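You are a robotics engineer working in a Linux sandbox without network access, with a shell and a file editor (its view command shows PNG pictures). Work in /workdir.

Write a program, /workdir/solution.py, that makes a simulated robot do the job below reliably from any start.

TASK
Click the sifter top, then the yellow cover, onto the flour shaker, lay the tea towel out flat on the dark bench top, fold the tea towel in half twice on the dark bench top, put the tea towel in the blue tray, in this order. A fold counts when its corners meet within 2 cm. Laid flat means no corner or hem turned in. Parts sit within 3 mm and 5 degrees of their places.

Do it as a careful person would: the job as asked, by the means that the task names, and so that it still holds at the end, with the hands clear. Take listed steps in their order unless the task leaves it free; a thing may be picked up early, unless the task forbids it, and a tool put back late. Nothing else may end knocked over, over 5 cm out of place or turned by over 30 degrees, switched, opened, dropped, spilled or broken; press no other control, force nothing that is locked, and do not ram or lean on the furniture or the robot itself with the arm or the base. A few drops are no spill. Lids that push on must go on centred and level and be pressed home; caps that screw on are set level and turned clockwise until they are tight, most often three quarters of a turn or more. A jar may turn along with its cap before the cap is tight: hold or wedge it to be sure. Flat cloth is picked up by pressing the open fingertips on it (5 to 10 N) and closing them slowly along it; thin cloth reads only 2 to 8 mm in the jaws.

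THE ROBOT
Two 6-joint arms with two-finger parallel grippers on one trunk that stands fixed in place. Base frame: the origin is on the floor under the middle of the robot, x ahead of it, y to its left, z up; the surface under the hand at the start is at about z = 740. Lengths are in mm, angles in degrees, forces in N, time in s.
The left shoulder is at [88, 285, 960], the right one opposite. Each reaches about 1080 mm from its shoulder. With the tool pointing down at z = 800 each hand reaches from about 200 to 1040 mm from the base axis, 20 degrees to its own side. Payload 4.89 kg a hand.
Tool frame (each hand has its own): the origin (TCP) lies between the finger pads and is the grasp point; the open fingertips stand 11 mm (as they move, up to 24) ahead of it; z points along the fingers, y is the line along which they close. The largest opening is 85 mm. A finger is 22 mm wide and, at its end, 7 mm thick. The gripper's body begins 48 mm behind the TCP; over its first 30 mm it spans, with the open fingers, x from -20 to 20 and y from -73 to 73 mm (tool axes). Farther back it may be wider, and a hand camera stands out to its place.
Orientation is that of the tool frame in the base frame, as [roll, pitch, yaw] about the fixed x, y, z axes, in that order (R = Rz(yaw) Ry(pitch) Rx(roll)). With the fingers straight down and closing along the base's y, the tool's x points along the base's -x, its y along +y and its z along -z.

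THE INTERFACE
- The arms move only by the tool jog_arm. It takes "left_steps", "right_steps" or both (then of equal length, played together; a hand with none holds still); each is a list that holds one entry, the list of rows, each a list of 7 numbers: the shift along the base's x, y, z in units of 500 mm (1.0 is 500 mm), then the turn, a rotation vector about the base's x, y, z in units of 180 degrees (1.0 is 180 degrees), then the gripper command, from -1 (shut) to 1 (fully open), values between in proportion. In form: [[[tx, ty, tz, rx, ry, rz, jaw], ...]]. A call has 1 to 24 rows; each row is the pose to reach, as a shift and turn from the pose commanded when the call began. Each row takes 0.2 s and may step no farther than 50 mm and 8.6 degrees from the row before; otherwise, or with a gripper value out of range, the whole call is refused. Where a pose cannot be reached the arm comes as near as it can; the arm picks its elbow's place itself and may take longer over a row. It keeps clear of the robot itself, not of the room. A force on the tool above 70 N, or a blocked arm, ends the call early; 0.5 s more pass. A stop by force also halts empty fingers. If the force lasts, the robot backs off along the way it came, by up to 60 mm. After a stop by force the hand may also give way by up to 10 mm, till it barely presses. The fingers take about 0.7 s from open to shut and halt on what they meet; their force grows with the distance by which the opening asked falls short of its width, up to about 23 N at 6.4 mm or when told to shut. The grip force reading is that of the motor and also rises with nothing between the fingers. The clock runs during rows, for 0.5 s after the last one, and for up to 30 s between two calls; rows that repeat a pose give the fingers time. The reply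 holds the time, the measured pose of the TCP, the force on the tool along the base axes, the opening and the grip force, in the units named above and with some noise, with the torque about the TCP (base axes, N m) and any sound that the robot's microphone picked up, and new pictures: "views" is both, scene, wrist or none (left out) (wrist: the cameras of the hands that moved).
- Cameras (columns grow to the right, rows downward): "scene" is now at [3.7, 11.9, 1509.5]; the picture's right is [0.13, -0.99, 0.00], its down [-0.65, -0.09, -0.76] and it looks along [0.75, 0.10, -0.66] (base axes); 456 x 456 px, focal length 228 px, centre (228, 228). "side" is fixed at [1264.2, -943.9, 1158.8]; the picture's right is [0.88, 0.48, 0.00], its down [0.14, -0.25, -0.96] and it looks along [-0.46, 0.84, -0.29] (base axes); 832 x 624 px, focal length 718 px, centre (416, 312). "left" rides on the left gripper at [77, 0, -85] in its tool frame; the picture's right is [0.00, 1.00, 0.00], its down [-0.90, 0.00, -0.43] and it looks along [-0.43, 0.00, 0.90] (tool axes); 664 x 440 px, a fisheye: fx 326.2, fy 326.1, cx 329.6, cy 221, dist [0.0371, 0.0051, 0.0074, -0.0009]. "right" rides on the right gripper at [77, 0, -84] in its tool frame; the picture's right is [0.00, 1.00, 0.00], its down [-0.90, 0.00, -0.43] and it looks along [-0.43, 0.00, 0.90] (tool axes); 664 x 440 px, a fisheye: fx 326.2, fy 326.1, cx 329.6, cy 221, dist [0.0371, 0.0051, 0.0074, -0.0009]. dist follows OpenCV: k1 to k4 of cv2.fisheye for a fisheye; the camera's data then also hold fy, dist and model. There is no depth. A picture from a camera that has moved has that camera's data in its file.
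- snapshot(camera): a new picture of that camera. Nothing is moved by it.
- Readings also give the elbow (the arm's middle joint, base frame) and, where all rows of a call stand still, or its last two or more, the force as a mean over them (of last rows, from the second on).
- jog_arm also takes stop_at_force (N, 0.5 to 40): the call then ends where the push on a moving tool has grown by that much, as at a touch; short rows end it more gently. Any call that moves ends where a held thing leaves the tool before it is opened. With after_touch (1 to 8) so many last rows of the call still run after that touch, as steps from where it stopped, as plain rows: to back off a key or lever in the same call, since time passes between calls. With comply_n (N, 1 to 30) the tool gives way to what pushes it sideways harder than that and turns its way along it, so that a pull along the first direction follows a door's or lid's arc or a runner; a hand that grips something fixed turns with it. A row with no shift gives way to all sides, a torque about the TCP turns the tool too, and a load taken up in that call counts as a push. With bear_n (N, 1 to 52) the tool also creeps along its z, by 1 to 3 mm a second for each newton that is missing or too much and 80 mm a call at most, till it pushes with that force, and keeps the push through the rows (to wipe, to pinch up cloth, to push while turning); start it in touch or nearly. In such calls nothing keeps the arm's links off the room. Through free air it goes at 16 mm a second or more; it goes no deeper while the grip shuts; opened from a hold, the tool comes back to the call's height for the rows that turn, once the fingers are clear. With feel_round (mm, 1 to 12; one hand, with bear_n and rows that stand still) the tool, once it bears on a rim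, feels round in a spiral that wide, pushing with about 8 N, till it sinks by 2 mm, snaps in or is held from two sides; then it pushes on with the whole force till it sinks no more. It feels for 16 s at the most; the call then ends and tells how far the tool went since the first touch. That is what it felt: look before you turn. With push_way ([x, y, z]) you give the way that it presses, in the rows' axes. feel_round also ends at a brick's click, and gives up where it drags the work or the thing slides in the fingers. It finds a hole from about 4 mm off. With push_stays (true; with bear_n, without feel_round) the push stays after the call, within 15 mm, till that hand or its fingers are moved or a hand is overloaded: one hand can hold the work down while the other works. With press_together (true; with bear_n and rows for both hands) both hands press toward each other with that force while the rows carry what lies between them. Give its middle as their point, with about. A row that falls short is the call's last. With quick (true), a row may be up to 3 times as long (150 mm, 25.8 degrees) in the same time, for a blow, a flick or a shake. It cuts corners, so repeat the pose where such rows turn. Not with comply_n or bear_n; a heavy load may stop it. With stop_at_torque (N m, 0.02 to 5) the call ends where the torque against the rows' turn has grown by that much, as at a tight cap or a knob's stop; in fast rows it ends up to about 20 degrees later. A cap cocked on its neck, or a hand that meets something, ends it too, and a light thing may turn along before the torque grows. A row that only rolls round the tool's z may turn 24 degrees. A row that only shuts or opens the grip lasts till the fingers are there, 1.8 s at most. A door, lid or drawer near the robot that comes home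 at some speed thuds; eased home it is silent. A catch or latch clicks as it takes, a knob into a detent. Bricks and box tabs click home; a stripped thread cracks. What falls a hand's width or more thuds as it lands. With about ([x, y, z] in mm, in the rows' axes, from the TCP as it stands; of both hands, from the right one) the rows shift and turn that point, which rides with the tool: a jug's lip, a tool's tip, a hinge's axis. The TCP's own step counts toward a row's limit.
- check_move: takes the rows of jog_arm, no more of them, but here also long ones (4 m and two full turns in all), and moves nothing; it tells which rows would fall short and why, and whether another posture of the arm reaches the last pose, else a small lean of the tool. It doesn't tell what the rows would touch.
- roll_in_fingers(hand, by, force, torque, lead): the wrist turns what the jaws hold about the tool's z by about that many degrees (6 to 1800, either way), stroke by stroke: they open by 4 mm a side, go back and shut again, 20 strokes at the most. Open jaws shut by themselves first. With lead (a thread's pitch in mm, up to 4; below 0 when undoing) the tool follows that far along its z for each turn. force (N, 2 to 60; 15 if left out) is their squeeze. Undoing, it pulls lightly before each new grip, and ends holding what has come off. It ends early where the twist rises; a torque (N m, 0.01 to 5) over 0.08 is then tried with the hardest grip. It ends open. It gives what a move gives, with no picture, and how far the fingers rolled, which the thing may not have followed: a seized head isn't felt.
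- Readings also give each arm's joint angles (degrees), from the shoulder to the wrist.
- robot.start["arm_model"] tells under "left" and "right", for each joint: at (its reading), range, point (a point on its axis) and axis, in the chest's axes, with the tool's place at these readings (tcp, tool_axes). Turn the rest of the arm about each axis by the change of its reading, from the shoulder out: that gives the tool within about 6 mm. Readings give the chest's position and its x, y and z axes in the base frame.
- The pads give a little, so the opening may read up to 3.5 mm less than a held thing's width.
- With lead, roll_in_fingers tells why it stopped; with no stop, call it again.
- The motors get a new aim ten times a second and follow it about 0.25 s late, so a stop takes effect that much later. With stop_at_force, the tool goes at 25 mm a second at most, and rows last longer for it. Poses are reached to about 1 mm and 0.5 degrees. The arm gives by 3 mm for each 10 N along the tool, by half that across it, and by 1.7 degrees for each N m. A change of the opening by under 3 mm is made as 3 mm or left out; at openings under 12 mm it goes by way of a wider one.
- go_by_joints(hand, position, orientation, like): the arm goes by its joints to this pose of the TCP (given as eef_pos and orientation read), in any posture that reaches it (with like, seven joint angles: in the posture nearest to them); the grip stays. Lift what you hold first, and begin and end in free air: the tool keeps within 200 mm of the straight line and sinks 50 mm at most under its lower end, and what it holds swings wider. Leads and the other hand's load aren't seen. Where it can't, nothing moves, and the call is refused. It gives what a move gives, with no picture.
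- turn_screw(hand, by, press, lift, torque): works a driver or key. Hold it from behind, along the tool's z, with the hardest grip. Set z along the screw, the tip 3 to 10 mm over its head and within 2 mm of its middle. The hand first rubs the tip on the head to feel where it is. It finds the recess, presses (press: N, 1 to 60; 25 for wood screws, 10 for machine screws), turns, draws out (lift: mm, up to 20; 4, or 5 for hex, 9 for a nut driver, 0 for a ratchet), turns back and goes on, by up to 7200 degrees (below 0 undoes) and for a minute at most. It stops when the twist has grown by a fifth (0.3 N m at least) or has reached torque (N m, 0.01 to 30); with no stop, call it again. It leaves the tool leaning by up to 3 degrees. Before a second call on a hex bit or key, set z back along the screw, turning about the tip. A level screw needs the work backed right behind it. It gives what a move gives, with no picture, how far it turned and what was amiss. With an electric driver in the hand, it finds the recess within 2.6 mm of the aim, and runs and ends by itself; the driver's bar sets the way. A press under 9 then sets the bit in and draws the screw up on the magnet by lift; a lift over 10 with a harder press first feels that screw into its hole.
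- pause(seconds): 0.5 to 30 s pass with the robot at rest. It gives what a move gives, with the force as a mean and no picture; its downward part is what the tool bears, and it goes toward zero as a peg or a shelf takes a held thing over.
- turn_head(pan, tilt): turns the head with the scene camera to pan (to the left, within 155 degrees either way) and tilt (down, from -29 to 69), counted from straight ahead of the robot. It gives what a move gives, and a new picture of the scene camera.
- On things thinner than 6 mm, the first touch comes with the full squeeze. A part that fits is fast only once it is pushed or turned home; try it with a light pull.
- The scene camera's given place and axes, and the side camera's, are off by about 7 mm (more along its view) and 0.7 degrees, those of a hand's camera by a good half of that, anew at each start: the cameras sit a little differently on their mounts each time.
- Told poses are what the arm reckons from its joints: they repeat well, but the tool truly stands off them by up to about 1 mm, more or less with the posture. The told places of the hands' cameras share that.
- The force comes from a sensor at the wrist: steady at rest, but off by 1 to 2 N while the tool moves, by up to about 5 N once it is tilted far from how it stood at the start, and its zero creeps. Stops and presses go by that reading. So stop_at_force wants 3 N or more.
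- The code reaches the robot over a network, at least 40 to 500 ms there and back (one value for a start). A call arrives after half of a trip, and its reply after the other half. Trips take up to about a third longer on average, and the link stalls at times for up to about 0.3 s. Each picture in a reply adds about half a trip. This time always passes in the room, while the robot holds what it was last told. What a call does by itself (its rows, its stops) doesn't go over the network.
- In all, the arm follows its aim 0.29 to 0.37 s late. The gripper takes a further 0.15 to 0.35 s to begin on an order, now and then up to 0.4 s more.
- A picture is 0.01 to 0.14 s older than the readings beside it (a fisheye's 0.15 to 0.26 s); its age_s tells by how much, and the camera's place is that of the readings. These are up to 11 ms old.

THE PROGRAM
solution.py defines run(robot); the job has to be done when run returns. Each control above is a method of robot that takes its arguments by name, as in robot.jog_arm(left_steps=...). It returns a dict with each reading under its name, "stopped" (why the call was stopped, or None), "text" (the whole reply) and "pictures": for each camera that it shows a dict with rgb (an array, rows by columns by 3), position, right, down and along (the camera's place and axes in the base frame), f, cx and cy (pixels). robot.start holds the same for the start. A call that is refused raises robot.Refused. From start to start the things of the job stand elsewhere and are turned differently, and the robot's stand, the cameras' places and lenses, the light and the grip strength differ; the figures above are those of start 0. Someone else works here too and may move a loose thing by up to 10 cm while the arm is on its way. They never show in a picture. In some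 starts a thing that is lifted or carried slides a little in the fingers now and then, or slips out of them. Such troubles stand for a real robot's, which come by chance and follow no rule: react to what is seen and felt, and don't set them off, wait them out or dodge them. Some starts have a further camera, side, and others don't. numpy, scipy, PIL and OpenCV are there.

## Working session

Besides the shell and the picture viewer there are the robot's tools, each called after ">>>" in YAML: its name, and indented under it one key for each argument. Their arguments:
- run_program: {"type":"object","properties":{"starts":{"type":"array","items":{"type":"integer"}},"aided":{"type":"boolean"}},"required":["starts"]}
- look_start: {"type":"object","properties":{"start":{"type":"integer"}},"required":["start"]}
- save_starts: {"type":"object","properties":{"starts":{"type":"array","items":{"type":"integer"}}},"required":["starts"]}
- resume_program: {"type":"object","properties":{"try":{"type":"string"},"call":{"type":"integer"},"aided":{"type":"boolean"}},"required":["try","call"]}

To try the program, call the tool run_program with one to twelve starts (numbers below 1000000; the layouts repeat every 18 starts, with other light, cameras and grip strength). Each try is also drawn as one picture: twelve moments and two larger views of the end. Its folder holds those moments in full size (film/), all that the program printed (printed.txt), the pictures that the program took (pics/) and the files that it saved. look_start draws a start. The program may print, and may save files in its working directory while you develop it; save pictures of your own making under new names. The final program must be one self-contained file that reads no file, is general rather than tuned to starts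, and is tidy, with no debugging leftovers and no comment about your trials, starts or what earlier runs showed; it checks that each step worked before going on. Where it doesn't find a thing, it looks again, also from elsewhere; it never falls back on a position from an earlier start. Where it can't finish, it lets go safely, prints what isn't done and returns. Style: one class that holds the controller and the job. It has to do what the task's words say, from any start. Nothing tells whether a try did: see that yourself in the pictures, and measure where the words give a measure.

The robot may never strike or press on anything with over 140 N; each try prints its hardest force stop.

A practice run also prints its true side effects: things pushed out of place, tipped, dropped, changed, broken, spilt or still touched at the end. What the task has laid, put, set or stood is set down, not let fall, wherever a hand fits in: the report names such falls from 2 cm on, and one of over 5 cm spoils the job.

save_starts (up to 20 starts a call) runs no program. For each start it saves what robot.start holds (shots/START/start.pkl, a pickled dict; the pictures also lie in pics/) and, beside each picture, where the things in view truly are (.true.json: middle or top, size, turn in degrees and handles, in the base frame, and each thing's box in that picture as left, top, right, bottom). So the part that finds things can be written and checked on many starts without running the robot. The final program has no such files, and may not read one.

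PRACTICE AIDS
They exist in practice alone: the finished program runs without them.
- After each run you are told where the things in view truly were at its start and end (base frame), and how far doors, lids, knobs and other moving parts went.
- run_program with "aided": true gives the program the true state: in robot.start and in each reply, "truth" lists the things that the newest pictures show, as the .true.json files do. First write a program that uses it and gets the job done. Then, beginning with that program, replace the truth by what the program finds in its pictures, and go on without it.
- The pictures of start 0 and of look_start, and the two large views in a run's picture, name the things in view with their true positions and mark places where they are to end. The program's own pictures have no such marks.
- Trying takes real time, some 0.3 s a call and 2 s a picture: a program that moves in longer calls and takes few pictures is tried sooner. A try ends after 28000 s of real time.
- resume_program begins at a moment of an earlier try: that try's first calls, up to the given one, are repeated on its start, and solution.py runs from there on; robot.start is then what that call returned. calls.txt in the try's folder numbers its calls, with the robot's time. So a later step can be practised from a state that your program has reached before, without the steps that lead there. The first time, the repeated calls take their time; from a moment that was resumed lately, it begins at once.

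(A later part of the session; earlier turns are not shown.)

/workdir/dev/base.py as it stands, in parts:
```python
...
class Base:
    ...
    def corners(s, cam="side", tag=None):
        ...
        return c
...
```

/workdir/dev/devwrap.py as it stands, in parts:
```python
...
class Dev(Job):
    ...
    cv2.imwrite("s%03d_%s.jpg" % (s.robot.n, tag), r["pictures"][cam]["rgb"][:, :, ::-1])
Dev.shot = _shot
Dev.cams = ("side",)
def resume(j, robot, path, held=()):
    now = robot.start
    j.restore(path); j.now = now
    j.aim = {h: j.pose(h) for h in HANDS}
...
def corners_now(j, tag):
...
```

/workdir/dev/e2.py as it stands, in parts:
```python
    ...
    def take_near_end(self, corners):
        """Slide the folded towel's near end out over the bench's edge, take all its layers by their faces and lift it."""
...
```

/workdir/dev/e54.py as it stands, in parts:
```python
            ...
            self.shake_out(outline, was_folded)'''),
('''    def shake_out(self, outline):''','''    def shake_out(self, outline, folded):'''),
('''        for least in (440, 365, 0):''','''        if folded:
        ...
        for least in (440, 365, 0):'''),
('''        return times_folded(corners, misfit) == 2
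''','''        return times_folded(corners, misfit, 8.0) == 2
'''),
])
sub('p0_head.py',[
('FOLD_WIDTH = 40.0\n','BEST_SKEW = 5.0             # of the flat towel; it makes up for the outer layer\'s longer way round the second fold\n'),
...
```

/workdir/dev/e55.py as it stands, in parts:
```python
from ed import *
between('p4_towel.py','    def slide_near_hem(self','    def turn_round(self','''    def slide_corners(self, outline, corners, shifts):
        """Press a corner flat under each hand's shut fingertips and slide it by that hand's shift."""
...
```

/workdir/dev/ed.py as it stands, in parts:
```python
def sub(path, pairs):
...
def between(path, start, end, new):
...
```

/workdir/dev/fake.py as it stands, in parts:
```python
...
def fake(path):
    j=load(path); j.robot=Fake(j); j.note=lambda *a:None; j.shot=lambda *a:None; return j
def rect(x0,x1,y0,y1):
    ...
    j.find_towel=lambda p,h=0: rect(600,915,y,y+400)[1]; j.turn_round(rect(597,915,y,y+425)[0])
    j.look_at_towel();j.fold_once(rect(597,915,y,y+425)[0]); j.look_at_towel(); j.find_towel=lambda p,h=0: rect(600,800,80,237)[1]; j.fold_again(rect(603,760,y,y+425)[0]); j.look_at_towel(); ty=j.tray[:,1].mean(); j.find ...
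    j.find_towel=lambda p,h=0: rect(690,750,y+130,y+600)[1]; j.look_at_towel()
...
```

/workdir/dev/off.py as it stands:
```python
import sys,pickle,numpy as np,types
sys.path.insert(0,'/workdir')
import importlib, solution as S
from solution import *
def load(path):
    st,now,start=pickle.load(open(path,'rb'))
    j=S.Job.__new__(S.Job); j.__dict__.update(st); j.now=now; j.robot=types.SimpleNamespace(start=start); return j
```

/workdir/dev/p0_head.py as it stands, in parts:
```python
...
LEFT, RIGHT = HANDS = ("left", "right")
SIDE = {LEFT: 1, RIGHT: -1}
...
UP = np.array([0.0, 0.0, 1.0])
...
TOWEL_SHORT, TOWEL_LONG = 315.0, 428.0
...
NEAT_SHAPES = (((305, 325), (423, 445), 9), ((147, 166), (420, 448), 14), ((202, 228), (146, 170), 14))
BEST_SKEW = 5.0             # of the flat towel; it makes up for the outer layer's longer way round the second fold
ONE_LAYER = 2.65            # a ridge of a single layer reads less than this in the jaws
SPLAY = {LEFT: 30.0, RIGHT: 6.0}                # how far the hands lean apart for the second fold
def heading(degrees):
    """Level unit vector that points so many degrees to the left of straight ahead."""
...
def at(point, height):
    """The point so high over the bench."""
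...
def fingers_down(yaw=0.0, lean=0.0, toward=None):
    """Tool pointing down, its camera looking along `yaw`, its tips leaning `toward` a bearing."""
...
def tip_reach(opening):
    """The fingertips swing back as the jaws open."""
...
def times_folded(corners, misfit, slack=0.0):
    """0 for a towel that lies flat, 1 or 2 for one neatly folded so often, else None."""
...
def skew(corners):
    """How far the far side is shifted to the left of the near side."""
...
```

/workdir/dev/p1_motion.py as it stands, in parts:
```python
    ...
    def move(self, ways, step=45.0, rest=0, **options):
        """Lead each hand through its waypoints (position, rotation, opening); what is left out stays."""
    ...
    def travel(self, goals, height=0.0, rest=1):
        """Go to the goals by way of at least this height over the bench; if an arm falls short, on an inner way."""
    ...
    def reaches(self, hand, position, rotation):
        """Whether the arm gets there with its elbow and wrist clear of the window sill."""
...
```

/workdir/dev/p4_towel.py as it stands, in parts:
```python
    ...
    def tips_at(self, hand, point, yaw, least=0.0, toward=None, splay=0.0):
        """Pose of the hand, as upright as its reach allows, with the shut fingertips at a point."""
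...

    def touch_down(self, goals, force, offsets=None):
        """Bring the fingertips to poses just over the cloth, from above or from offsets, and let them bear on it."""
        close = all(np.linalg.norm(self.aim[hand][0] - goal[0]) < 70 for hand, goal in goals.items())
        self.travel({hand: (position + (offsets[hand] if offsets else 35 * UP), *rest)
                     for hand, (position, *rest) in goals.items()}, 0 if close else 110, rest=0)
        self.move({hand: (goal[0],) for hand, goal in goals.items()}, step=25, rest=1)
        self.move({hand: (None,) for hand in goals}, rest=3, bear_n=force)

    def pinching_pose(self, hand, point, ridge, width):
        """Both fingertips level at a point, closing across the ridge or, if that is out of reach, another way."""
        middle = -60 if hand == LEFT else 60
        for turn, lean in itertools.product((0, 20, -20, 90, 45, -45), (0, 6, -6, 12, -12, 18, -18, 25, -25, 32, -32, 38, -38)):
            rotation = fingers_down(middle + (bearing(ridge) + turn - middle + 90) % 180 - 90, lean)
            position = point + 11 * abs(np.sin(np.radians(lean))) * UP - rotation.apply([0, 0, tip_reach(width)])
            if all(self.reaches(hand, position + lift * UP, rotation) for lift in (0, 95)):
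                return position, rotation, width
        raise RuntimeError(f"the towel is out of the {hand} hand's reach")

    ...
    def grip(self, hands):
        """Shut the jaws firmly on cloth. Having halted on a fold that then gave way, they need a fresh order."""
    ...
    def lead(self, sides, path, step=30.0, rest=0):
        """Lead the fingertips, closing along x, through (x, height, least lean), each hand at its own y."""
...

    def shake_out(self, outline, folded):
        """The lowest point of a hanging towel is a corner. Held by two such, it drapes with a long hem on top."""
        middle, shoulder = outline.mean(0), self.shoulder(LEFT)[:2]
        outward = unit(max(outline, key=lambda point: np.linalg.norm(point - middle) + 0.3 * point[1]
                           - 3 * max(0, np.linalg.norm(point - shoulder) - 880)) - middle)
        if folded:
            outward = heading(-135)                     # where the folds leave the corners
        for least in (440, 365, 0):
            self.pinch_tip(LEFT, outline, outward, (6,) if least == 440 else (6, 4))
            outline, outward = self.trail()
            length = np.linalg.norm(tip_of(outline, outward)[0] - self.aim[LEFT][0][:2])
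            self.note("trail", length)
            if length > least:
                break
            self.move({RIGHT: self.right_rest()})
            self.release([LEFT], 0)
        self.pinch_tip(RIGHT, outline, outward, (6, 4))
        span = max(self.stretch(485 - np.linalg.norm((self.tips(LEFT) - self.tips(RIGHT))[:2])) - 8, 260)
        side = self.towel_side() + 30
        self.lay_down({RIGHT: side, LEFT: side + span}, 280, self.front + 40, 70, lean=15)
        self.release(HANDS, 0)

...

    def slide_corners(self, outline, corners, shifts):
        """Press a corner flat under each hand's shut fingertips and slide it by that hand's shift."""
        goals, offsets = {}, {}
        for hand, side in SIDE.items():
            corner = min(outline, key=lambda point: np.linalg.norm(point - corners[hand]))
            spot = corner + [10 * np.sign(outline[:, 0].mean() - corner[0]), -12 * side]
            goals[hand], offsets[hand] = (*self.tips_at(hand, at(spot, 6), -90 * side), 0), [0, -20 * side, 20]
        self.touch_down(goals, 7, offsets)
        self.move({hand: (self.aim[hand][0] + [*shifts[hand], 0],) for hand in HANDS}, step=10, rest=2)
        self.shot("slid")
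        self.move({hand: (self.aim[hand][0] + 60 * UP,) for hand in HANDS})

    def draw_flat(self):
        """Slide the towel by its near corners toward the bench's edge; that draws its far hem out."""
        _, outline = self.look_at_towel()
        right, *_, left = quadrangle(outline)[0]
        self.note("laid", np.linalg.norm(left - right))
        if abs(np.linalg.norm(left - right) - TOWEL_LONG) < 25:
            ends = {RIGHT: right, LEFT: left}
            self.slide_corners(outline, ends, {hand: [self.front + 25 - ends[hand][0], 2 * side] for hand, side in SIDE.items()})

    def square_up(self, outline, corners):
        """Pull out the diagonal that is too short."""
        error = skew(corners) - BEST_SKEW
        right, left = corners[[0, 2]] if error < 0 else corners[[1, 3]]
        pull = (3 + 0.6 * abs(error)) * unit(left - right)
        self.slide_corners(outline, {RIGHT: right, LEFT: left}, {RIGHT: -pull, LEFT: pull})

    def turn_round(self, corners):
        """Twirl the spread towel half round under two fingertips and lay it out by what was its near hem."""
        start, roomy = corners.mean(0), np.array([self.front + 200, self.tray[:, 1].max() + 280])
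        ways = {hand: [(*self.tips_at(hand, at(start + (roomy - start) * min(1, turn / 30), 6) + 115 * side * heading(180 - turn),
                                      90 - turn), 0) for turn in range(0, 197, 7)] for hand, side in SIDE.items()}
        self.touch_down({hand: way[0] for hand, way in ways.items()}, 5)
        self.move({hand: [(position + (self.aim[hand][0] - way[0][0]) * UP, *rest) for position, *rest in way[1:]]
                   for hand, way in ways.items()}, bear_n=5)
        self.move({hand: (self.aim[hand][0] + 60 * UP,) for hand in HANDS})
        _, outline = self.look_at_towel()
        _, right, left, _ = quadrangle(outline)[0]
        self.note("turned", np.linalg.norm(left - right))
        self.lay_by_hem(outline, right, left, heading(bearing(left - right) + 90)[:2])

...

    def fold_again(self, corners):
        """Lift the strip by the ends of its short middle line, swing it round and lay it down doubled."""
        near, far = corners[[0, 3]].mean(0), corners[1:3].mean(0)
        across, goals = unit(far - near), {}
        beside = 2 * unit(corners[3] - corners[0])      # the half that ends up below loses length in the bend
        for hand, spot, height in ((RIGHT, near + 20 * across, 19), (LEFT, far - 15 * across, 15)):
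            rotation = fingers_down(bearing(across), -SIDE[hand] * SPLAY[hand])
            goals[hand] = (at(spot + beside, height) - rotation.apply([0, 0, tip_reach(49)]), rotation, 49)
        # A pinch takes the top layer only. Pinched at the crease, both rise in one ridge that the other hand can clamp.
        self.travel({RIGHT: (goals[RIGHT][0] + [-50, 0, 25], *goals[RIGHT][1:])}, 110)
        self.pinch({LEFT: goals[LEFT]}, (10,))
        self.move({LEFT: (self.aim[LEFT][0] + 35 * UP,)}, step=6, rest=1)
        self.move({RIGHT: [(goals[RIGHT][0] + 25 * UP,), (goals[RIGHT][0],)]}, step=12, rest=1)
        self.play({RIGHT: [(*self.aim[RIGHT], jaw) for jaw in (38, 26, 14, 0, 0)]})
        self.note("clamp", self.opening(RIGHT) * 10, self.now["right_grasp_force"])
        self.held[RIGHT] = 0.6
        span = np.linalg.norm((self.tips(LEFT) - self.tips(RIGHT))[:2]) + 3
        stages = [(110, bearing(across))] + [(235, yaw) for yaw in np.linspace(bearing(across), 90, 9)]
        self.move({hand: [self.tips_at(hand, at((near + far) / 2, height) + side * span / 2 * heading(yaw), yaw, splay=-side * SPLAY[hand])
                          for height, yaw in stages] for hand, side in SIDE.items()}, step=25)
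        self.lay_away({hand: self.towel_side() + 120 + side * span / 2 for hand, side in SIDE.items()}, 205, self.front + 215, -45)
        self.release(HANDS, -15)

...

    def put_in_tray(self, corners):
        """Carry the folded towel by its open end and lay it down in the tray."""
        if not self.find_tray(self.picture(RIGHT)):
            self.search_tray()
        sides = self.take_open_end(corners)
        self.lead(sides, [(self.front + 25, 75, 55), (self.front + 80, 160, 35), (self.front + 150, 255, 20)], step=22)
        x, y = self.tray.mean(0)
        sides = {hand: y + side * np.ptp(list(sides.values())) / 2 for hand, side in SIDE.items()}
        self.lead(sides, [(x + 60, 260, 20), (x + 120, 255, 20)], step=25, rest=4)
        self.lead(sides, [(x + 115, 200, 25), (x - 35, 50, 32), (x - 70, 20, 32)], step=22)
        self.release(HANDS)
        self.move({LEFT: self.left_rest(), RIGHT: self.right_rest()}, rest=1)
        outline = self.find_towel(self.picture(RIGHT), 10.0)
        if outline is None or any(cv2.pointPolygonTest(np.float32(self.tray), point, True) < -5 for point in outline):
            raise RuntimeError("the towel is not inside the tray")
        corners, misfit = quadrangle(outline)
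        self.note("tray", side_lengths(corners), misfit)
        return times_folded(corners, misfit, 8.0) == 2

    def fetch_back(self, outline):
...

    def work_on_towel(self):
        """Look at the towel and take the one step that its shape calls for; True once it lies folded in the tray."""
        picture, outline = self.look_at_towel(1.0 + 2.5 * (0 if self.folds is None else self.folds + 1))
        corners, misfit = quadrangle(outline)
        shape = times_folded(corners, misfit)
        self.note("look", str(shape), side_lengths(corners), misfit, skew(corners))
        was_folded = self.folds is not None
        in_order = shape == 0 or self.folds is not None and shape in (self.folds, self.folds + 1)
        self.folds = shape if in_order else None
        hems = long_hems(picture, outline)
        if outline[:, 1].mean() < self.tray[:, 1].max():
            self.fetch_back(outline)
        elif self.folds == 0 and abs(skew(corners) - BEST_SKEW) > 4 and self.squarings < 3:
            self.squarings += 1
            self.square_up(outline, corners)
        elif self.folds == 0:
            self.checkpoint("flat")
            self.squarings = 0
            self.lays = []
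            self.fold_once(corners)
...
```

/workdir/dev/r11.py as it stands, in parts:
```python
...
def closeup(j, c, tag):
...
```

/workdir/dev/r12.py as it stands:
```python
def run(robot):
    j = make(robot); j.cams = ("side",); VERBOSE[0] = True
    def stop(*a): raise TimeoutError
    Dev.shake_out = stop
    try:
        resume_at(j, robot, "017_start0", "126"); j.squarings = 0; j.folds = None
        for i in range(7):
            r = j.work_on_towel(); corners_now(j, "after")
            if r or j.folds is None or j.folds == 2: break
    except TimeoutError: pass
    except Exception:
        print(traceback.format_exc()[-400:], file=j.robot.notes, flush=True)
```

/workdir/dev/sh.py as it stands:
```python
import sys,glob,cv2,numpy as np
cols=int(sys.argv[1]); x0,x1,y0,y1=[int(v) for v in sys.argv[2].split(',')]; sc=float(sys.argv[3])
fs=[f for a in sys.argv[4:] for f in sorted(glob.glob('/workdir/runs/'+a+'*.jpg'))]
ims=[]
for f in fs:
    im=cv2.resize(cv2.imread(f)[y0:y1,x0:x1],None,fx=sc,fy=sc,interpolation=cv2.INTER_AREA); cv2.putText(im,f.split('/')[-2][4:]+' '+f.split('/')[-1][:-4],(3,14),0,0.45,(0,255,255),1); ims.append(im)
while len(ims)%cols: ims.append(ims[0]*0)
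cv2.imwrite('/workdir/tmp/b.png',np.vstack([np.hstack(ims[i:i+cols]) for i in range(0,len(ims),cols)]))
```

```bash
cd /workdir/dev; diff p0_045.bak p0_sfold.bak; diff p4_045.bak p4_sfold.bak; for r in 048 049 050; do echo $r; cat ../runs/${r}_start0/notes.txt | cut -c1-200; done
```

```text
31,32c31,33
< NEAT_SHAPES = (((305, 325), (423, 445), 9), ((147, 166), (420, 448), 14), ((202, 228), (146, 170), 14))
< FOLD_WIDTH = 40.0
---
> NEAT_SHAPES = (((305, 325), (423, 445), 9), ((420, 448), (140, 166), 14), ((202, 228), (146, 170), 14))
> IRON = True
> GRIP_INSET = 20.0           # from the folded towel's sides to the middle of the fingers that take its end
34d34
< SPLAY = {LEFT: 30.0, RIGHT: 6.0}                # how far the hands lean apart for the second fold
103,106c103,104
<         splays = {hand: 0 for hand in sides}
<         if 0 < np.ptp(list(sides.values())) < 200:
<             splays = {hand: -SIDE[hand] * np.sign(yaws[hand]) * (SPLAY[hand] if yaws[LEFT] > 0 else 12) for hand in sides}
<         self.move({hand: [self.tips_at(hand, at((x, y), height), yaws[hand], lean, 0, splays[hand])
---
>         splay = 12 if 0 < np.ptp(list(sides.values())) < 200 else 0
>         self.move({hand: [self.tips_at(hand, at((x, y), height), yaws[hand], lean, 0, splay)
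129,130c127,128
<     def release(self, hands, back=30.0):
<         """Open the jaws, draw them off the cloth and rise."""
---
>     def release(self, hands, shift=(0, 0)):
>         """Open the jaws, draw them off the cloth by a level shift and rise."""
132c130
<         self.move({hand: [(self.aim[hand][0] + [-back, 0, height],) for height in (15, 100)] for hand in hands})
---
>         self.move({hand: [(self.aim[hand][0] + [*shift, height],) for height in (15, 100)] for hand in hands})
164c162
<             self.release([LEFT], 0)
---
>             self.release([LEFT])
169c167
<         self.release(HANDS, 0)
---
>         self.release(HANDS)
191c189
<             self.release(HANDS, 20)
---
>             self.release(HANDS, (-20, 0))
194c192
<             self.release(HANDS, -10)
---
>             self.release(HANDS, (10, 0))
230c228
<         """Lift the towel by both ends of its long middle line and lay it down doubled."""
---
>         """Lift the towel by both ends of its long middle line, swing it round and lay it down doubled toward the left."""
232,236c230,264
<         along, span = unit(left - right), np.linalg.norm(left - right) - 36
<         self.pinch_at({RIGHT: right + 18 * along, LEFT: left - 18 * along}, along, 44.0)
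<         middle = self.towel_side() + TOWEL_LONG / 2
<         self.lay_away({RIGHT: middle - span / 2, LEFT: middle + span / 2}, 140, self.front + 165, 15)
<         self.release(HANDS, -10)
---
>         middle, half, start = (left + right) / 2, np.linalg.norm(left - right) / 2 - 18, bearing(left - right)
>         splays = {RIGHT: 0, LEFT: 27}
> 
>         def poses(centre, height, yaw, lean=0):
>             return {hand: self.tips_at(hand, at(centre, height) + side * (half + 1) * heading(yaw), yaw,
>                                        lean * (hand == LEFT), -90 if lean else None, splays[hand]) for hand, side in SIDE.items()}
> 
>         goals = {}
>         for hand, side in SIDE.items():
>             rotation = fingers_down(start, splays[hand])
>             spot = at(middle, 8 + splays[hand] / 5) + side * half * heading(start)
>             goals[hand] = (spot - rotation.apply([0, 0, tip_reach(44)]), rotation, 44)
>         self.pinch(goals)
>         x, y = self.front + 15 + TOWEL_LONG / 2, max(self.towel_side() + 10, -5)
>         swing = [poses(middle + ([x, y] - middle) * share, 200, start * (1 - share)) for share in np.linspace(0, 1, 9)]
>         stages = [poses(middle, 100, start), *swing, poses((x, y), 170, 0)]
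>         self.move({hand: [stage[hand] for stage in stages] for hand in HANDS}, step=25, rest=4)
>         self.shot("hang")
>         stages = [poses((x, y + 65), 125, 0), poses((x, y + 190), 38, 0, 15), poses((x, y + 220), 10, 0, 22)]
>         self.move({hand: [stage[hand] for stage in stages] for hand in HANDS}, step=20)
>         self.shot("down")
>         self.release(HANDS, (0, 20))
> 
>     def press_spine(self, corners):
>         """Pat the strip's fold flat from end to end, each time pushing it a little outward."""
>         near, along = at(corners[3] - [0, 12], 0), unit(at(corners[2], 0) - at(corners[3], 0))
>         for distance in (35, 85, 135, 185):
>             spots = {RIGHT: near + distance * along, LEFT: near + (distance + 210) * along}
>             goals = {hand: self.tips_at(hand, at(spot, 5), -90 * SIDE[hand]) for hand, spot in spots.items()}
>             over = {hand: (position + [0, -14, 28], rotation, 0) for hand, (position, rotation) in goals.items()}
>             self.travel(over, 110 if distance < 50 else 0, rest=0)
>             self.move(goals, step=12)
>             self.move({hand: (None,) for hand in HANDS}, rest=2, bear_n=6)
>             self.move({hand: (self.aim[hand][0] + 28 * UP,) for hand in HANDS})
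>         self.shot("ironed")
239,256c267,295
<         """Lift both layers of the strip by the ends of its short middle line, swing it round and lay it down doubled."""
<         near, far = corners[[0, 3]].mean(0), corners[1:3].mean(0)
<         middle, across, goals = (near + far) / 2, unit(far - near), {}
<         for hand, spot in ((RIGHT, near + 15 * across), (LEFT, far - 15 * across)):
<             rotation = fingers_down(bearing(across), -SIDE[hand] * SPLAY[hand])
<             goals[hand] = (at(spot, 9 + SPLAY[hand] / 5) - rotation.apply([0, 0, tip_reach(FOLD_WIDTH)]), rotation, FOLD_WIDTH)
<         self.pinch(goals, (10, 13, 16), lambda: self.opening(RIGHT) > ONE_LAYER)
<         span = np.linalg.norm((self.tips(LEFT) - self.tips(RIGHT))[:2])
<         stages = [(110, bearing(across))] + [(235, yaw) for yaw in np.linspace(bearing(across), 90, 9)]
<         self.move({hand: [self.tips_at(hand, at(middle, height) + side * span / 2 * heading(yaw), yaw, splay=-side * SPLAY[hand])
<                           for height, yaw in stages] for hand, side in SIDE.items()}, step=25)
<         self.lay_away({hand: self.towel_side() + 120 + side * span / 2 for hand, side in SIDE.items()}, 205, self.front + 225, 15)
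<         self.release(HANDS, 0)
< 
<     def take_open_end(self, corners):
<         """Slide the folded towel's open end out over the bench's edge and take all its layers by their faces."""
<         spots = {RIGHT: corners[0] + [0, 15], LEFT: corners[3] - [0, 17]}
<         self.touch_down({hand: (*self.tips_at(hand, at(spot + [62, 0], 9), -90 * SIDE[hand], splay=12), 0)
---
>         """Let the strip hang by one end, draw its other end in over the bench's edge and lay the held end onto that."""
>         if IRON:
>             self.press_spine(corners)
>         sides = self.take_near_end(corners)
>         self.lead(sides, [(self.front + 130, 430, 10)], step=25)
>         sides = {hand: self.towel_side() + 70 + y - sides[RIGHT] for hand, y in sides.items()}
>         self.lead(sides, [(self.front - 30, 440, 0)], step=20, rest=4)
>         self.lead(sides, [(self.front - 30, 320, 0), (self.front + 365, 140, 20)], step=25)
>         self.lead(sides, [(self.front + 255, 175, 20), (self.front + 100, 55, 30)], step=22, rest=1)
>         self.shot("back")
>         x, right = self.near_corner()
>         sides = {hand: right + GRIP_INSET + y - sides[RIGHT] for hand, y in sides.items()}
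>         self.lead(sides, [(x + 58, 42, 32), (x + 30, 16, 35)], step=15, rest=1)
>         self.release(HANDS, (-30, 0))
>         self.shot("released")
> 
>     def near_corner(self):
>         """Where the near end and the right side of the folded towel meet on the bench."""
>         outline = self.find_towel(self.picture(RIGHT), 3.0)
>         if outline is None:
>             raise RuntimeError("the towel's near end is not to be seen")
>         y = outline[outline[:, 0] < outline[:, 0].min() + 30, 1].min()
>         self.note("end", outline[outline[:, 1] < y + 40, 0].min(), y)
>         return outline[outline[:, 1] < y + 40, 0].min(), y
> 
>     def take_near_end(self, corners):
>         """Slide the folded towel's near end out over the bench's edge, take all its layers by their faces and lift it."""
>         spots = {RIGHT: corners[0] + [0, 28], LEFT: corners[3] - [0, 28]}
>         self.touch_down({hand: (*self.tips_at(hand, at(spot + [62, 0], 9), -90 * SIDE[hand], splay=15), 0)
260,261c299,302
<         ways = {}
<         for hand, (_, y) in spots.items():
---
>         self.lead({hand: spot[1] for hand, spot in spots.items()}, [(self.front - 55, 110, 25)], step=45, rest=1)
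>         _, right = self.near_corner()
>         sides, ways = {RIGHT: right + GRIP_INSET, LEFT: right + TOWEL_SHORT / 2 - GRIP_INSET - 3}, {}
>         for hand, y in sides.items():
270c311,313
<         return {hand: spot[1] for hand, spot in spots.items()}
---
>         self.shot("grip")
>         self.lead(sides, [(self.front + 25, 75, 55), (self.front + 80, 160, 35), (self.front + 150, 255, 20)], step=22)
>         return sides
276,277c319
<         sides = self.take_open_end(corners)
<         self.lead(sides, [(self.front + 25, 75, 55), (self.front + 80, 160, 35), (self.front + 150, 255, 20)], step=22)
---
>         sides = self.take_near_end(corners)
282c324
<         self.release(HANDS)
---
>         self.release(HANDS, (-30, 0))
305c347
<         self.release(list(self.held), 0)
---
>         self.release(list(self.held))
048
look #3 t252 0 [313,431,314,427] 4 | open 0.97 top 9 sides [311 426 311 426]
CHECKPOINT flat call 3 t=252 real 7
pinch #8 t263 [23,23] [23,23] 
    hang [[589, -69, 18], [600, -56, 18], [1027, -26, 38], [1019, -39, 29]] top 174.0 tips [[1002, -64, 161], [609, -65, 161]]
    down [[588, 15, 5], [595, 26, 1], [1029, 21, 1], [1021, 15, 1]] top 27.0 tips [[1003, 155, 12], [610, 155, 12]]
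look #19 t287 None [438,143,433,158] 12 | open 0.48 top 26 gaps [10, 14, 425, 432, 433, 440]
                                                    ^^^^^^^^^^^^^^^^^^^^^^^^^^^
TimeoutError: limit

049
look #3 t252 0 [313,431,314,427] 4 | open 0.97 top 9 sides [311 426 311 426]
CHECKPOINT flat call 3 t=252 real 6
pinch #8 t264 [23,22] [23,23] 
    hang [[587, 0, 22], [600, 16, 23], [1029, -17, 36], [1019, -17, 31]] top 179.0 tips [[1003, 5, 165], [609, 5, 165]]
    down [[589, 84, 4], [595, 90, 1], [1029, 89, 1], [1022, 87, 2]] top 24.0 tips [[1004, 225, 10], [609, 225, 10]]
look #19 t286 1 [440,151,434,158] 7 | open 0.49 top 23 gaps [7, 10, 427, 433, 434, 440]
CHECKPOINT f1 call 19 t=286 real 143
    touch [[589, 83, 6], [595, 90, 1], [1029, 89, 1], [1022, 86, 2]] top 23.0 tips [[654, 207, 5], [654, 109, 5]]
end #26 t297 580 84 
    slid [[554, 84, -23], [564, 91, -27], [981, 87, 1], [973, 85, 2]] top 22.0 tips [[522, 208, 108], [522, 107, 106]]
    scoop [[550, 85, 25], [567, 94, 7], [981, 87, 1], [973, 85, 2]] top 27.0 tips [[592, 217, 29], [592, 106, 29]]
pinch #32 t306 [23,22] [28,23] 
    grip [[562, 96, 45], [574, 98, 38], [981, 87, 1], [973, 85, 2]] top 49.0 tips [[592, 217, 29], [592, 106, 29]]
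    back [[713, -10, 150], [718, -8, 138], [594, -8, 2], [603, -22, 1]] top 150.0 tips [[727, 114, 121], [727, 0, 120]]
end #40 t324 593 -21 
    placed [[610, -10, 44], [617, -8, 32], [588, -7, 2], [598, -21, 1]] top 44.0 tips [[629, 113, 15], [629, -1, 16]]
    released [[592, -15, 9], [600, -11, 4], [585, -7, 3], [595, -21, 1]] top 26.0 tips [[599, 113, 115], [599, -1, 116]]
look #48 t336 2 [216,159,219,153] 7 | open 0.26 top 26 gaps [10, 10, 11, 12, 15, 17]
CHECKPOINT f2 call 48 t=336 real 367
    touch [[592, -15, 8], [600, -11, 4], [585, -7, 3], [595, -21, 1]] top 26.0 tips [[651, 106, 7], [651, 11, 7]]
end #56 t347 580 -19 
    slid [[548, -17, 2], [558, -13, -6], [549, -9, -20], [556, -22, -14]] top 27.0 tips [[522, 107, 107], [522, 10, 107]]
    scoop [[551, -16, 19], [557, -12, 14], [544, -7, 18], [553, -20, 11]] top 37.0 tips [[592, 113, 29], [591, 2, 29]]
pinch #62 t356 [39,22] [44,23] 
    grip [[568, -13, 43], [574, -10, 38], [563, -7, 43], [573, -18, 37]] top 48.0 tips [[592, 113, 29], [591, 2, 29]]
tray #70 t375 [231,166,211,163] 13 | open 0.27 top 28 gaps [7, 8, 10, 17, 20, 20]
look #73 t379 None [229,155,210,153] 15 | open 0.27 top 28 gaps [7, 8, 10, 17, 20, 20]
                                                    ^^^^^^^^^^^^^^^^^^^^^^^^^^^
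TimeoutError: limit

050
look #3 t252 0 [313,431,314,427] 4 | open 0.97 top 9 sides [311 426 311 426]
CHECKPOINT flat call 3 t=252 real 7
pinch #8 t270 [23,21] [23,23] 
    hang [[583, -11, 24], [597, 6, 23], [1025, -20, 21], [1016, -19, 18]] top 179.0 tips [[1003, -4, 166], [608, -5, 165]]
    down [[585, 74, 3], [591, 81, 1], [1026, 74, 1], [1017, 72, 2]] top 24.0 tips [[1004, 215, 10], [609, 215, 10]]
look #19 t293 1 [436,154,433,157] 8 | open 0.51 top 14 gaps [9, 9, 426, 432, 435, 441]
CHECKPOINT f1 call 19 t=293 real 166
    ironed [[587, 76, 4], [592, 81, 1], [1025, 76, 1], [1016, 73, 2]] top 10.0 tips [[987, 208, 32], [777, 210, 31]]
end #42 t326 580 77 
pinch #46 t334 [103,23] [32,23] 
    grip [[591, 74, 28], [589, 80, 29], [979, 74, 1], [970, 72, 2]] top 40.0 tips [[592, 210, 29], [592, 98, 28]]
    back [[678, -24, 55], [675, -18, 58], [605, 5, 1], [633, -48, 1]] top 79.0 tips [[678, 114, 55], [677, 0, 56]]
end #54 t355 629 -45 
    released [[650, -50, 4], [643, -46, 3], [585, 1, 1], [620, -51, 1]] top 32.0 tips [[629, 90, 116], [629, -24, 116]]
look #61 t367 None [217,170,232,174] 13 | open 0.29 top 32 gaps [8, 23, 30, 62, 74, 82]
                                                    ^^^^^^^^^^^^^^^^^^^^^^^^^^^
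TimeoutError: limit
```

```bash
cd /workdir/dev; cp p0_head.py p0_056.bak; cp p4_towel.py p4_056.bak; python3 - <<'E'
import glob,pickle
print([ (pickle.load(open(f,'rb'))[0]['front']) for f in sorted(glob.glob('/workdir/runs/038*/cp_stage0.pkl')+glob.glob('/workdir/runs/017*/cp_lids.pkl'))])
E
cat > e57.py <<'E'
from ed import *
import shutil
old=open('p4_056.bak').read()
def part(s,a,b): return s[s.index(a):s.index(b)]
shutil.copy('p4_sfold.bak','p4_towel.py')
between('p4_towel.py','    def touch_down(self','    def pinching_pose(self',part(old,'    def touch_down(self','    def pinching_pose(self'))
between('p4_towel.py','    def draw_flat(self','    def turn_round(self',part(old,'    def slide_corners(self','    def turn_round(self').replace('error = skew(corners) - BEST_SKEW','error = skew(corners)').replace('(3 + 0.6 * abs(error))','(2 + 0.7 * abs(error))'))
s=open('p4_towel.py').read()
s=s[:s.index('    def work_on_towel(self')]+old[old.index('    def work_on_towel(self'):].replace('abs(skew(corners) - BEST_SKEW) > 4','abs(skew(corners)) > 3')
open('p4_towel.py','w').write(s)
between('p4_towel.py','    def press_spine(self','    def fold_again(self','')
between('p4_towel.py','    def take_near_end(self','    def put_in_tray(self','''    def take_near_end(self, corners, overhang):
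        """Slide the folded towel's near end out over the bench's edge, take all its layers by their faces and lift it."""
        spots = {RIGHT: corners[0] + [0, 28], LEFT: corners[3] - [0, 28]}
        self.touch_down({hand: (*self.tips_at(hand, at(spot + [62, 0], 9), -90 * SIDE[hand], splay=15), 0)
                         for hand, spot in spots.items()}, 6)
        self.move({hand: [(self.aim[hand][0] + [self.front - overhang - spot[0], 0, lift],) for lift in (0, 0, 70)]
                   for hand, spot in spots.items()}, step=18)
        self.lead({hand: spot[1] for hand, spot in spots.items()}, [(self.front - 55, 110, 25)], step=45, rest=1)
        _, right = self.near_corner()
        sides, ways = {RIGHT: right + GRIP_INSET, LEFT: right + TOWEL_SHORT / 2 - GRIP_INSET - 3}, {}
        for hand, y in sides.items():
            rotation = fingers_down(-90 * SIDE[hand], 75, 0) * Rotation.from_euler("y", -12, degrees=True)
            lower_tip = rotation.apply([0, -22 * SIDE[hand], tip_reach(44)])
            ways[hand] = [(at((self.front + dx, y), height) - lower_tip, rotation, 44)
                          for dx, height in ((-50, 10), (-35, -24), (-5, -26), (-5, -17), (-10, -9))]
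        self.travel({hand: way[0] for hand, way in ways.items()}, 110, rest=0)
        self.move({hand: way[1:3] for hand, way in ways.items()}, step=15, rest=1)
        self.closeup("under")
        self.move({hand: way[3:] for hand, way in ways.items()}, step=5, rest=1)
        self.closeup("scoop")
        self.move({hand: [(self.aim[hand][0] - drop * UP, None, jaw) for drop, jaw in ((2, 33), (4, 22), (6, 11), (8, 0))]
                   for hand in HANDS})
        self.grip(HANDS)
        self.closeup("grip")
        self.lead(sides, [(self.front + 25, 75, 55), (self.front + 80, 160, 35), (self.front + 150, 255, 20)], step=22)
        return sides

''')
sub('p4_towel.py',[
('''        if IRON:
            self.press_spine(corners)
        sides = self.take_near_end(corners)''','''        sides = self.take_near_end(corners, 20)'''),
('''        sides = self.take_near_end(corners)''','''        sides = self.take_near_end(corners, 26)'''),
('''    def shake_out(self, outline):''','''    def shake_out(self, outline, folded):'''),
('''        for least in (440, 365, 0):''','''        if folded:
            outward = heading(-135)                     # where the folds leave the corners
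        for least in (440, 365, 0):'''),
('''        return times_folded(corners, misfit) == 2
''','''        return times_folded(corners, misfit, 8.0) == 2
'''),
('(x + 58, 42, 32), (x + 30, 16, 35)','(x + 43, 42, 32), (x + 15, 16, 40)'),
])
sub('p0_head.py',[
("((147, 166), (420, 448), 14), ((202","((420, 448), (140, 166), 14), ((202"),
("BEST_SKEW = 5.0             # of the flat towel; it makes up for the outer layer's longer way round the second fold\n","GRIP_INSET = 20.0           # from the folded towel's sides to the middle of the fingers that take its end\n"),
("SPLAY = {LEFT: 30.0, RIGHT: 6.0}                # how far the hands lean apart for the second fold\n",""),
])
sub('devwrap.py',[('Dev.shot = _shot','''Dev.shot = _shot
def _closeup(s, tag):
    if VERBOSE[0]:
        cv2.imwrite("c_%03d_%s.jpg" % (s.robot.n, tag), s.robot.snapshot(camera=RIGHT)["pictures"][RIGHT]["rgb"][:, :, ::-1]); corners_now(s, tag)
Dev.closeup = _closeup''')])
E
python3 e57.py; ./mk.sh p0_head.py p1_motion.py p2_vision.py p3_lids.py p4_towel.py p5_job.py devwrap.py r12.py
sed -i 's/j.fold_again(rect(603,760,y,y+425)\[0\])/j.fold_again(rect(590,1020,80,237)[0])/; s/j.shot=lambda \*a:None;/j.shot=j.closeup=lambda *a:None;/' fake.py; python3 fake.py 2>&1 | tail
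```

```text
[577.5, 574.5, 574.5, 576.5, 576.5, 576.5, 575.5, 576.5, 575.5, 574.5, 576.5, 576.5, 576.5, 577.5, 575.5, 577.5, 577.5, 576.5, 574.5, 574.5, 576.5, 576.5, 574.5, 576.5]
ok
  short right [ 557. -211.  741.] ['put_in_tray', 'take_near_end']
  short right [ 557. -211.  745.] ['put_in_tray', 'take_near_end']
  short right [ 554. -211.  754.] ['put_in_tray', 'take_near_end']
  short right [ 552. -211.  758.] ['put_in_tray', 'take_near_end']
  short right [ 552. -211.  758.] ['put_in_tray', 'take_near_end']
  short right [ 552. -211.  756.] ['put_in_tray', 'take_near_end']
  short right [ 552. -211.  752.] ['put_in_tray', 'take_near_end']
  short right [ 552. -211.  750.] ['put_in_tray', 'take_near_end']
  short right [ 559. -211.  769.] ['put_in_tray', 'take_near_end', 'lead']
True
```

>>> resume_program:
  try: "017_start0"
  call: 126
  aided: true

```text
start 0: the program ran to its end; ended at 353 s after 54 calls; force stops 0; side effects: none; picture: runs/057_start0/film.png
truly, at the start (base frame, mm): flour shaker middle [653.0, 537.0, 784.0], turned -114.0 degrees; sifter top middle [682.0, 343.0, 751.0], turned 150.0 degrees; shaker cover middle [765.0, 599.0, 747.0], turned 11.0 degrees; tea towel middle [860.0, 106.0, 760.0], its own corners [[804.0, 229.0, 741.0], [800.0, 120.0, 741.0], [970.0, 1.0, 741.0], [823.0, 46.0, 773.0]], 20% lying open; dark bench top top [885.0, 100.0, 740.0], turned -90.0 degrees; linen tray top [780.0, -245.0, 744.0], turned -90.0 degrees; blue tray middle [780.0, -245.0, 755.0], turned -90.0 degrees
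truly, at the end (base frame, mm): flour shaker middle [926.0, 571.0, 784.0], turned -115.0 degrees; sifter top middle [926.0, 571.0, 831.0], turned 147.0 degrees; shaker cover middle [926.0, 571.0, 841.0], turned 12.0 degrees; tea towel middle [775.0, 147.0, 743.0], its own corners [[555.0, 73.0, 742.0], [564.0, 78.0, 734.0], [996.0, 83.0, 741.0], [989.0, 75.0, 742.0]], 50% lying open; dark bench top top [885.0, 100.0, 740.0], turned -90.0 degrees; linen tray top [780.0, -245.0, 744.0], turned -90.0 degrees; blue tray middle [780.0, -245.0, 755.0], turned -90.0 degrees
```

```bash
cd /workdir/dev; cat ../runs/057*/notes.txt; python3 sh.py 3 100,560,60,400 1.0 '057_start0/c_'
```

```text
look #3 t252 0 [313,431,314,427] 4 -7 | open 0.97 top 9 sides [311 426 311 426]
    slid [[920, -91, 1], [606, -77, 1], [622, 355, 1], [937, 340, 1]] top 9.0 tips [[925, 328, 3], [618, -66, 2]]
    after [[920, -91, 1], [607, -76, 1], [622, 355, 1], [934, 338, 1]] top 9.0 tips [[925, 328, 63], [618, -66, 62]]
look #12 t267 0 [310,430,313,432] 4 -4 | open 0.98 top 9 sides [313 431 312 429]
    slid [[920, -91, 1], [605, -79, 1], [623, 356, 1], [938, 341, 1]] top 9.0 tips [[927, 327, 3], [617, -68, 2]]
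    after [[920, -92, 1], [607, -77, 1], [623, 356, 1], [935, 339, 1]] top 9.0 tips [[927, 327, 63], [617, -68, 62]]
look #21 t282 0 [310,431,315,433] 4 -3 | open 0.99 top 9 sides [313 433 312 431]
    slid [[920, -92, 1], [605, -79, 1], [623, 356, 1], [938, 342, 1]] top 8.0 tips [[928, 326, 3], [617, -69, 2]]
    after [[920, -92, 1], [607, -77, 1], [623, 356, 1], [936, 340, 1]] top 9.0 tips [[928, 326, 63], [617, -69, 62]]
look #30 t298 0 [309,432,315,433] 4 -3 | open 0.99 top 9 sides [313 433 313 432]
CHECKPOINT flat call 30 t=298 real 95
pinch #35 t315 [23,23] [23,17] 
    hang [[584, -13, 23], [594, 0, 22], [1026, -17, 32], [1017, -18, 26]] top 180.0 tips [[1004, -4, 166], [606, -5, 165]]
    down [[585, 74, 3], [593, 78, 1], [1028, 81, 1], [1020, 73, 2]] top 25.0 tips [[1006, 215, 10], [607, 215, 10]]
    after [[585, 73, 5], [593, 78, 1], [1027, 81, 1], [1020, 73, 2]] top 18.0 tips [[1006, 235, 110], [607, 235, 110]]
look #46 t338 1 [439,151,436,158] 13 -11 | open 0.50 top 18 gaps [10, 10, 427, 434, 435, 442]
CHECKPOINT f1 call 46 t=338 real 204
end #52 t350 580 74 
in fold_again
    sides = self.take_near_end(corners, 20)
  File "solution.py", line 1053, in take_near_end
    self.travel({hand: way[0] for hand, way in ways.items()}, 110, rest=0)
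    ~~~~~~~~~~~^^^^^^^^^^^^^^^^^^^^^^^^^^^^^^^^^^^^^^^^^^^^^^^^^^^^^^^^^^^
  File "solution.py", line 343, in travel
    raise RuntimeError("an arm fell short of its goal")
RuntimeError: an arm fell short of its goal
Traceback (most recent call last):
  File "/workdir/dev/sh.py", line 8, in <module>
    cv2.imwrite('/workdir/tmp/b.png',np.vstack([np.hstack(ims[i:i+cols]) for i in range(0,len(ims),cols)]))
                                     ~~~~~~~~~^^^^^^^^^^^^^^^^^^^^^^^^^^^^^^^^^^^^^^^^^^^^^^^^^^^^^^^^^^^^
ValueError: need at least one array to concatenate
```

View /workdir/tmp/b.png

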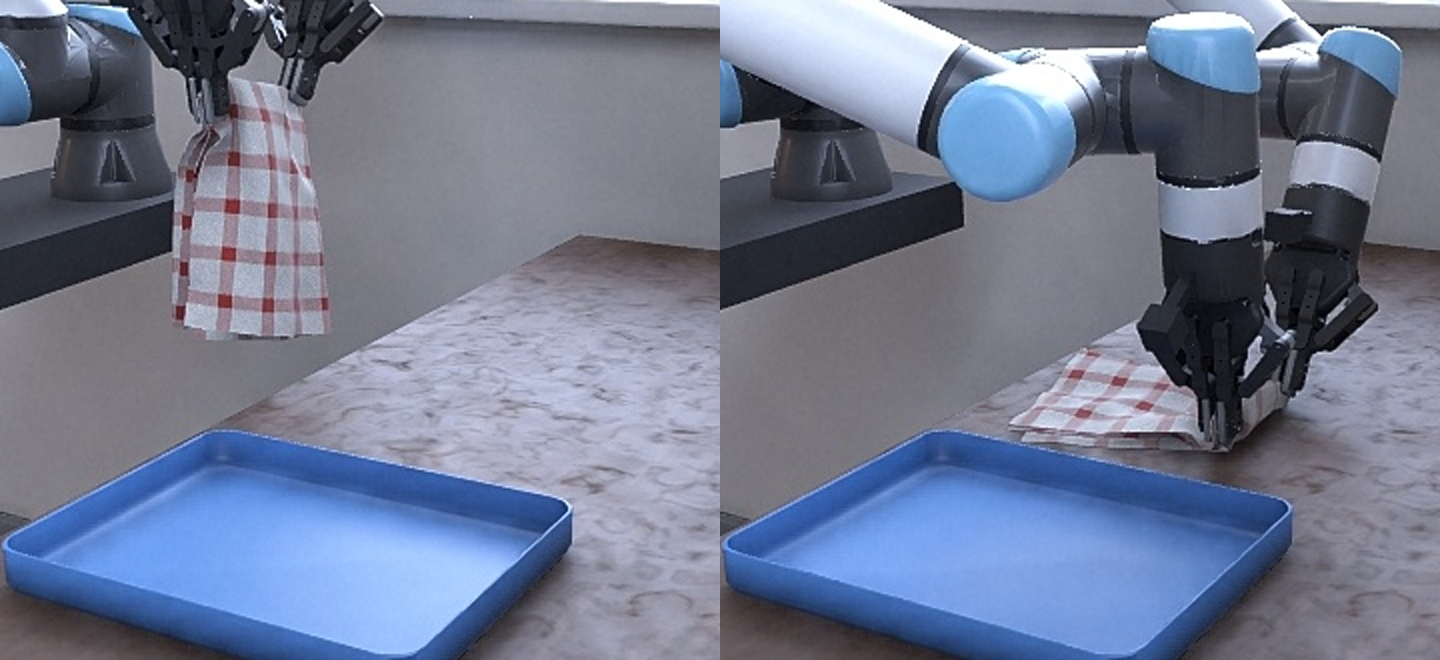

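```bash
cd /workdir/dev; tail -4 ../runs/057*/log.txt | cut -c1-600; tail -3 ../runs/057*/calls.txt | cut -c1-300
```

```text
51 t=349.7 fold_again>take_near_end>lead {} | l [512.0, 203.7, 867.8] F[0.2, -1.4, 1.7] w0.0 g16.6 | r [512.0, 91.3, 868.3] F[0.8, -0.4, -0.8] w0.0 g13.5 
52 snapshot {'camera': 'right'} near_corner>picture>picture
53 t=352.2 fold_again>take_near_end>travel {} | l [514.0, 211.8, 852.1] F[0.2, -1.3, 4.8] w43.7 g0.1 | r [513.1, 89.4, 849.9] F[2.3, -0.8, -2.1] w44.4 g0.1 ['left hand out of reach, approached as far as the arm can: row 8 (row 8: joint 4 at its end (1 is at the shoulder); short by 2.0 mm and 3.0 degrees)']
54 t=353.1 fold_again>take_near_end>travel {} | l [511.8, 212.6, 852.4] F[-0.3, -1.5, 5.1] w43.7 g0.1 | r [493.3, 66.9, 849.7] F[2.3, -0.1, -1.6] w44.4 g0.2 ['left hand out of reach, approached as far as the arm can: row 1 (row 1: joint 4 at its end (1 is at the shoulder); short by 27.0 mm and 0.0 degrees)']
178 349.8 s snapshot
179 352.2 s jog_arm
180 353.1 s jog_arm
```

```bash
cd /workdir/dev; python3 - <<'E'
from fake import *
j=fake('/workdir/runs/013_start0/cp_lids.pkl')
print(j.model[LEFT]['range'])
for hand in HANDS:
  for y in (-10,90,160,220,290):
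    out=[]
    for h,dx in ((110,-50),(40,-50),(-25,-35),(0,-5)):
        best=0
        for lean in range(50,90,2):
            r=fingers_down(-90*SIDE[hand],lean,0)*Rotation.from_euler('y',-12,degrees=True)
            if j.reaches(hand,at((575+dx,y),h)-r.apply([0,0,22]),r): best=lean
        out.append(best)
    print(hand,y,out)
E
```

```text
[[-170.0, 170.0], [-95.0, 112.0], [0.0, 0.0], [2.0, 164.0], [-66.0, 273.0], [-170.0, 170.0], [-175.0, 175.0]]
left -10 [88, 84, 82, 86]
left 90 [76, 72, 70, 74]
left 160 [70, 64, 62, 66]
left 220 [64, 58, 56, 62]
left 290 [62, 56, 54, 60]
right -10 [86, 82, 80, 84]
right 90 [88, 88, 88, 88]
right 160 [88, 88, 88, 88]
right 220 [88, 88, 88, 88]
right 290 [88, 88, 88, 88]
```

```bash
cd /workdir/dev; cat > e58.py <<'E'
from ed import *
between('p4_towel.py','''        for hand, y in sides.items():
            rotation = fingers_down(-90 * SIDE[hand], 75''','''        self.grip(HANDS)
        self.closeup("grip")''','''        path = ((-50, 10, 44), (-35, -24, 44), (-5, -26, 44), (-5, -17, 44), (-9, -8, 44),
                (-8, -3, 33), (-6, 0, 22), (-4, 2, 11), (-3, 3, 0))     # of the lower fingertip, with the opening
        for hand, y in sides.items():
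            rotation = fingers_down(-90 * SIDE[hand], 60 if hand == LEFT else 72, 0) * Rotation.from_euler("y", -12, degrees=True)
            ways[hand] = [(at((self.front + dx, y), height) - rotation.apply([0, -SIDE[hand] * jaw / 2, tip_reach(jaw)]), rotation, jaw)
                          for dx, height, jaw in path]
        self.travel({hand: way[0] for hand, way in ways.items()}, 110, rest=0)
        self.move({hand: way[1:3] for hand, way in ways.items()}, step=15, rest=1)
        self.closeup("under")
        self.move({hand: way[3:5] for hand, way in ways.items()}, step=5, rest=1)
        self.closeup("scoop")
        self.move({hand: way[5:] for hand, way in ways.items()})
''')
sub('p4_towel.py',[('(2 + 0.7 * abs(error))','(4 + 1.3 * abs(error))'),('abs(skew(corners)) > 3 and self.squarings < 3','abs(skew(corners)) > 3 and self.squarings < 1')])
E
python3 e58.py; ./mk.sh p0_head.py p1_motion.py p2_vision.py p3_lids.py p4_towel.py p5_job.py devwrap.py r12.py; python3 fake.py 2>&1 | grep -v -- -211
```

```text
ok
013_start0 -70.0
  short right [ 514. -268.  853.] ['put_in_tray', 'take_near_end', 'travel']
  short right [ 514. -312.  814.] ['put_in_tray', 'take_near_end', 'travel']
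  short right [ 514. -312.  777.] ['put_in_tray', 'take_near_end', 'travel']
  short right [ 519. -312.  766.] ['put_in_tray', 'take_near_end']
  short right [ 529. -312.  743.] ['put_in_tray', 'take_near_end']
  short right [ 549. -312.  742.] ['put_in_tray', 'take_near_end']
  short right [ 559. -312.  741.] ['put_in_tray', 'take_near_end']
  short right [ 559. -312.  741.] ['put_in_tray', 'take_near_end']
  short right [ 559. -312.  746.] ['put_in_tray', 'take_near_end']
  short right [ 557. -312.  755.] ['put_in_tray', 'take_near_end']
  short right [ 555. -312.  759.] ['put_in_tray', 'take_near_end']
  short right [ 555. -312.  759.] ['put_in_tray', 'take_near_end']
  short right [ 553. -313.  760.] ['put_in_tray', 'take_near_end']
  short right [ 553. -313.  754.] ['put_in_tray', 'take_near_end']
  short right [ 552. -313.  750.] ['put_in_tray', 'take_near_end']
  short right [ 560. -313.  770.] ['put_in_tray', 'take_near_end', 'lead']
True
013_start2 -0.08497923242452998
True
```

>>> resume_program:
  try: "017_start0"
  call: 126
  aided: true

```text
start 0: the program ran to its end; ended at 360 s after 55 calls; force stops 0; side effects: none; picture: runs/058_start0/film.png
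truly, at the start (base frame, mm): flour shaker middle [653.0, 537.0, 784.0], turned -114.0 degrees; sifter top middle [682.0, 343.0, 751.0], turned 150.0 degrees; shaker cover middle [765.0, 599.0, 747.0], turned 11.0 degrees; tea towel middle [860.0, 106.0, 760.0], its own corners [[804.0, 229.0, 741.0], [800.0, 120.0, 741.0], [970.0, 1.0, 741.0], [823.0, 46.0, 773.0]], 20% lying open; dark bench top top [885.0, 100.0, 740.0], turned -90.0 degrees; linen tray top [780.0, -245.0, 744.0], turned -90.0 degrees; blue tray middle [780.0, -245.0, 755.0], turned -90.0 degrees
truly, at the end (base frame, mm): flour shaker middle [926.0, 571.0, 784.0], turned -115.0 degrees; sifter top middle [926.0, 571.0, 831.0], turned 147.0 degrees; shaker cover middle [926.0, 571.0, 841.0], turned 12.0 degrees; tea towel middle [717.0, 49.0, 745.0], its own corners [[689.0, -23.0, 773.0], [665.0, -13.0, 753.0], [578.0, 1.0, 743.0], [578.0, -4.0, 741.0]], 28% lying open; dark bench top top [885.0, 100.0, 740.0], turned -90.0 degrees; linen tray top [780.0, -245.0, 744.0], turned -90.0 degrees; blue tray middle [780.0, -245.0, 755.0], turned -90.0 degrees
```

```bash
cd /workdir/dev; cat ../runs/058*/notes.txt; python3 sh.py 3 100,560,60,400 1.0 '058_start0/c_'
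```

```text
look #3 t252 0 [313,431,314,427] 4 -8 | open 0.97 top 9 sides [311 426 311 426]
    slid [[918, -91, 1], [602, -82, 1], [624, 354, 1], [941, 345, 1]] top 5.0 tips [[930, 333, 3], [613, -71, 2]]
    after [[919, -90, 1], [605, -78, 1], [625, 355, 1], [939, 344, 1]] top 7.0 tips [[930, 333, 63], [613, -71, 62]]
look #12 t268 0 [311,434,313,433] 2 4 | open 1.00 top 7 sides [314 433 314 434]
CHECKPOINT flat call 12 t=268 real 33
pinch #17 t286 [23,23] [23,23] 
    hang [[586, -18, 24], [593, 4, 23], [1025, -5, 23], [1020, -7, 21]] top 180.0 tips [[1005, -5, 167], [606, -5, 166]]
    down [[587, 73, 4], [589, 79, 1], [1024, 75, 1], [1022, 72, 2]] top 24.0 tips [[1006, 215, 10], [607, 215, 10]]
    after [[587, 73, 5], [589, 79, 1], [1024, 74, 1], [1022, 72, 2]] top 14.0 tips [[1006, 235, 110], [607, 235, 110]]
look #28 t309 1 [435,154,435,158] 8 -10 | open 0.51 top 14 gaps [3, 7, 433, 435, 435, 437]
CHECKPOINT f1 call 28 t=309 real 152
end #34 t319 580 77 
    under [[556, 74, 4], [562, 80, -11], [992, 67, 1], [990, 64, 2]] top 13.0 tips [[586, 211, -8], [582, 98, -6]]
    scoop [[556, 74, 4], [558, 80, -5], [992, 67, 1], [990, 64, 2]] top 13.0 tips [[581, 211, 10], [577, 97, 12]]
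pinch #40 t327 [28,23] [28,23] 
    grip [[559, 74, 12], [561, 79, 10], [992, 67, 1], [990, 64, 2]] top 13.0 tips [[575, 211, 3], [575, 97, 3]]
    back [[669, -22, 70], [670, -18, 68], [606, -18, 3], [607, -22, 1]] top 70.0 tips [[678, 115, 56], [678, 0, 56]]
end #48 t346 702 -21 
    released [[689, -23, 32], [664, -13, 14], [578, 1, 3], [578, -4, 1]] top 32.0 tips [[687, 113, 116], [688, -1, 118]]
    after [[689, -23, 32], [664, -13, 14], [578, 1, 3], [578, -4, 1]] top 32.0 tips [[687, 113, 116], [688, -1, 118]]
look #55 t360 None [232,160,233,154] 6 -4 | open 0.28 top 33 gaps [5, 32, 88, 88, 117, 117]
```

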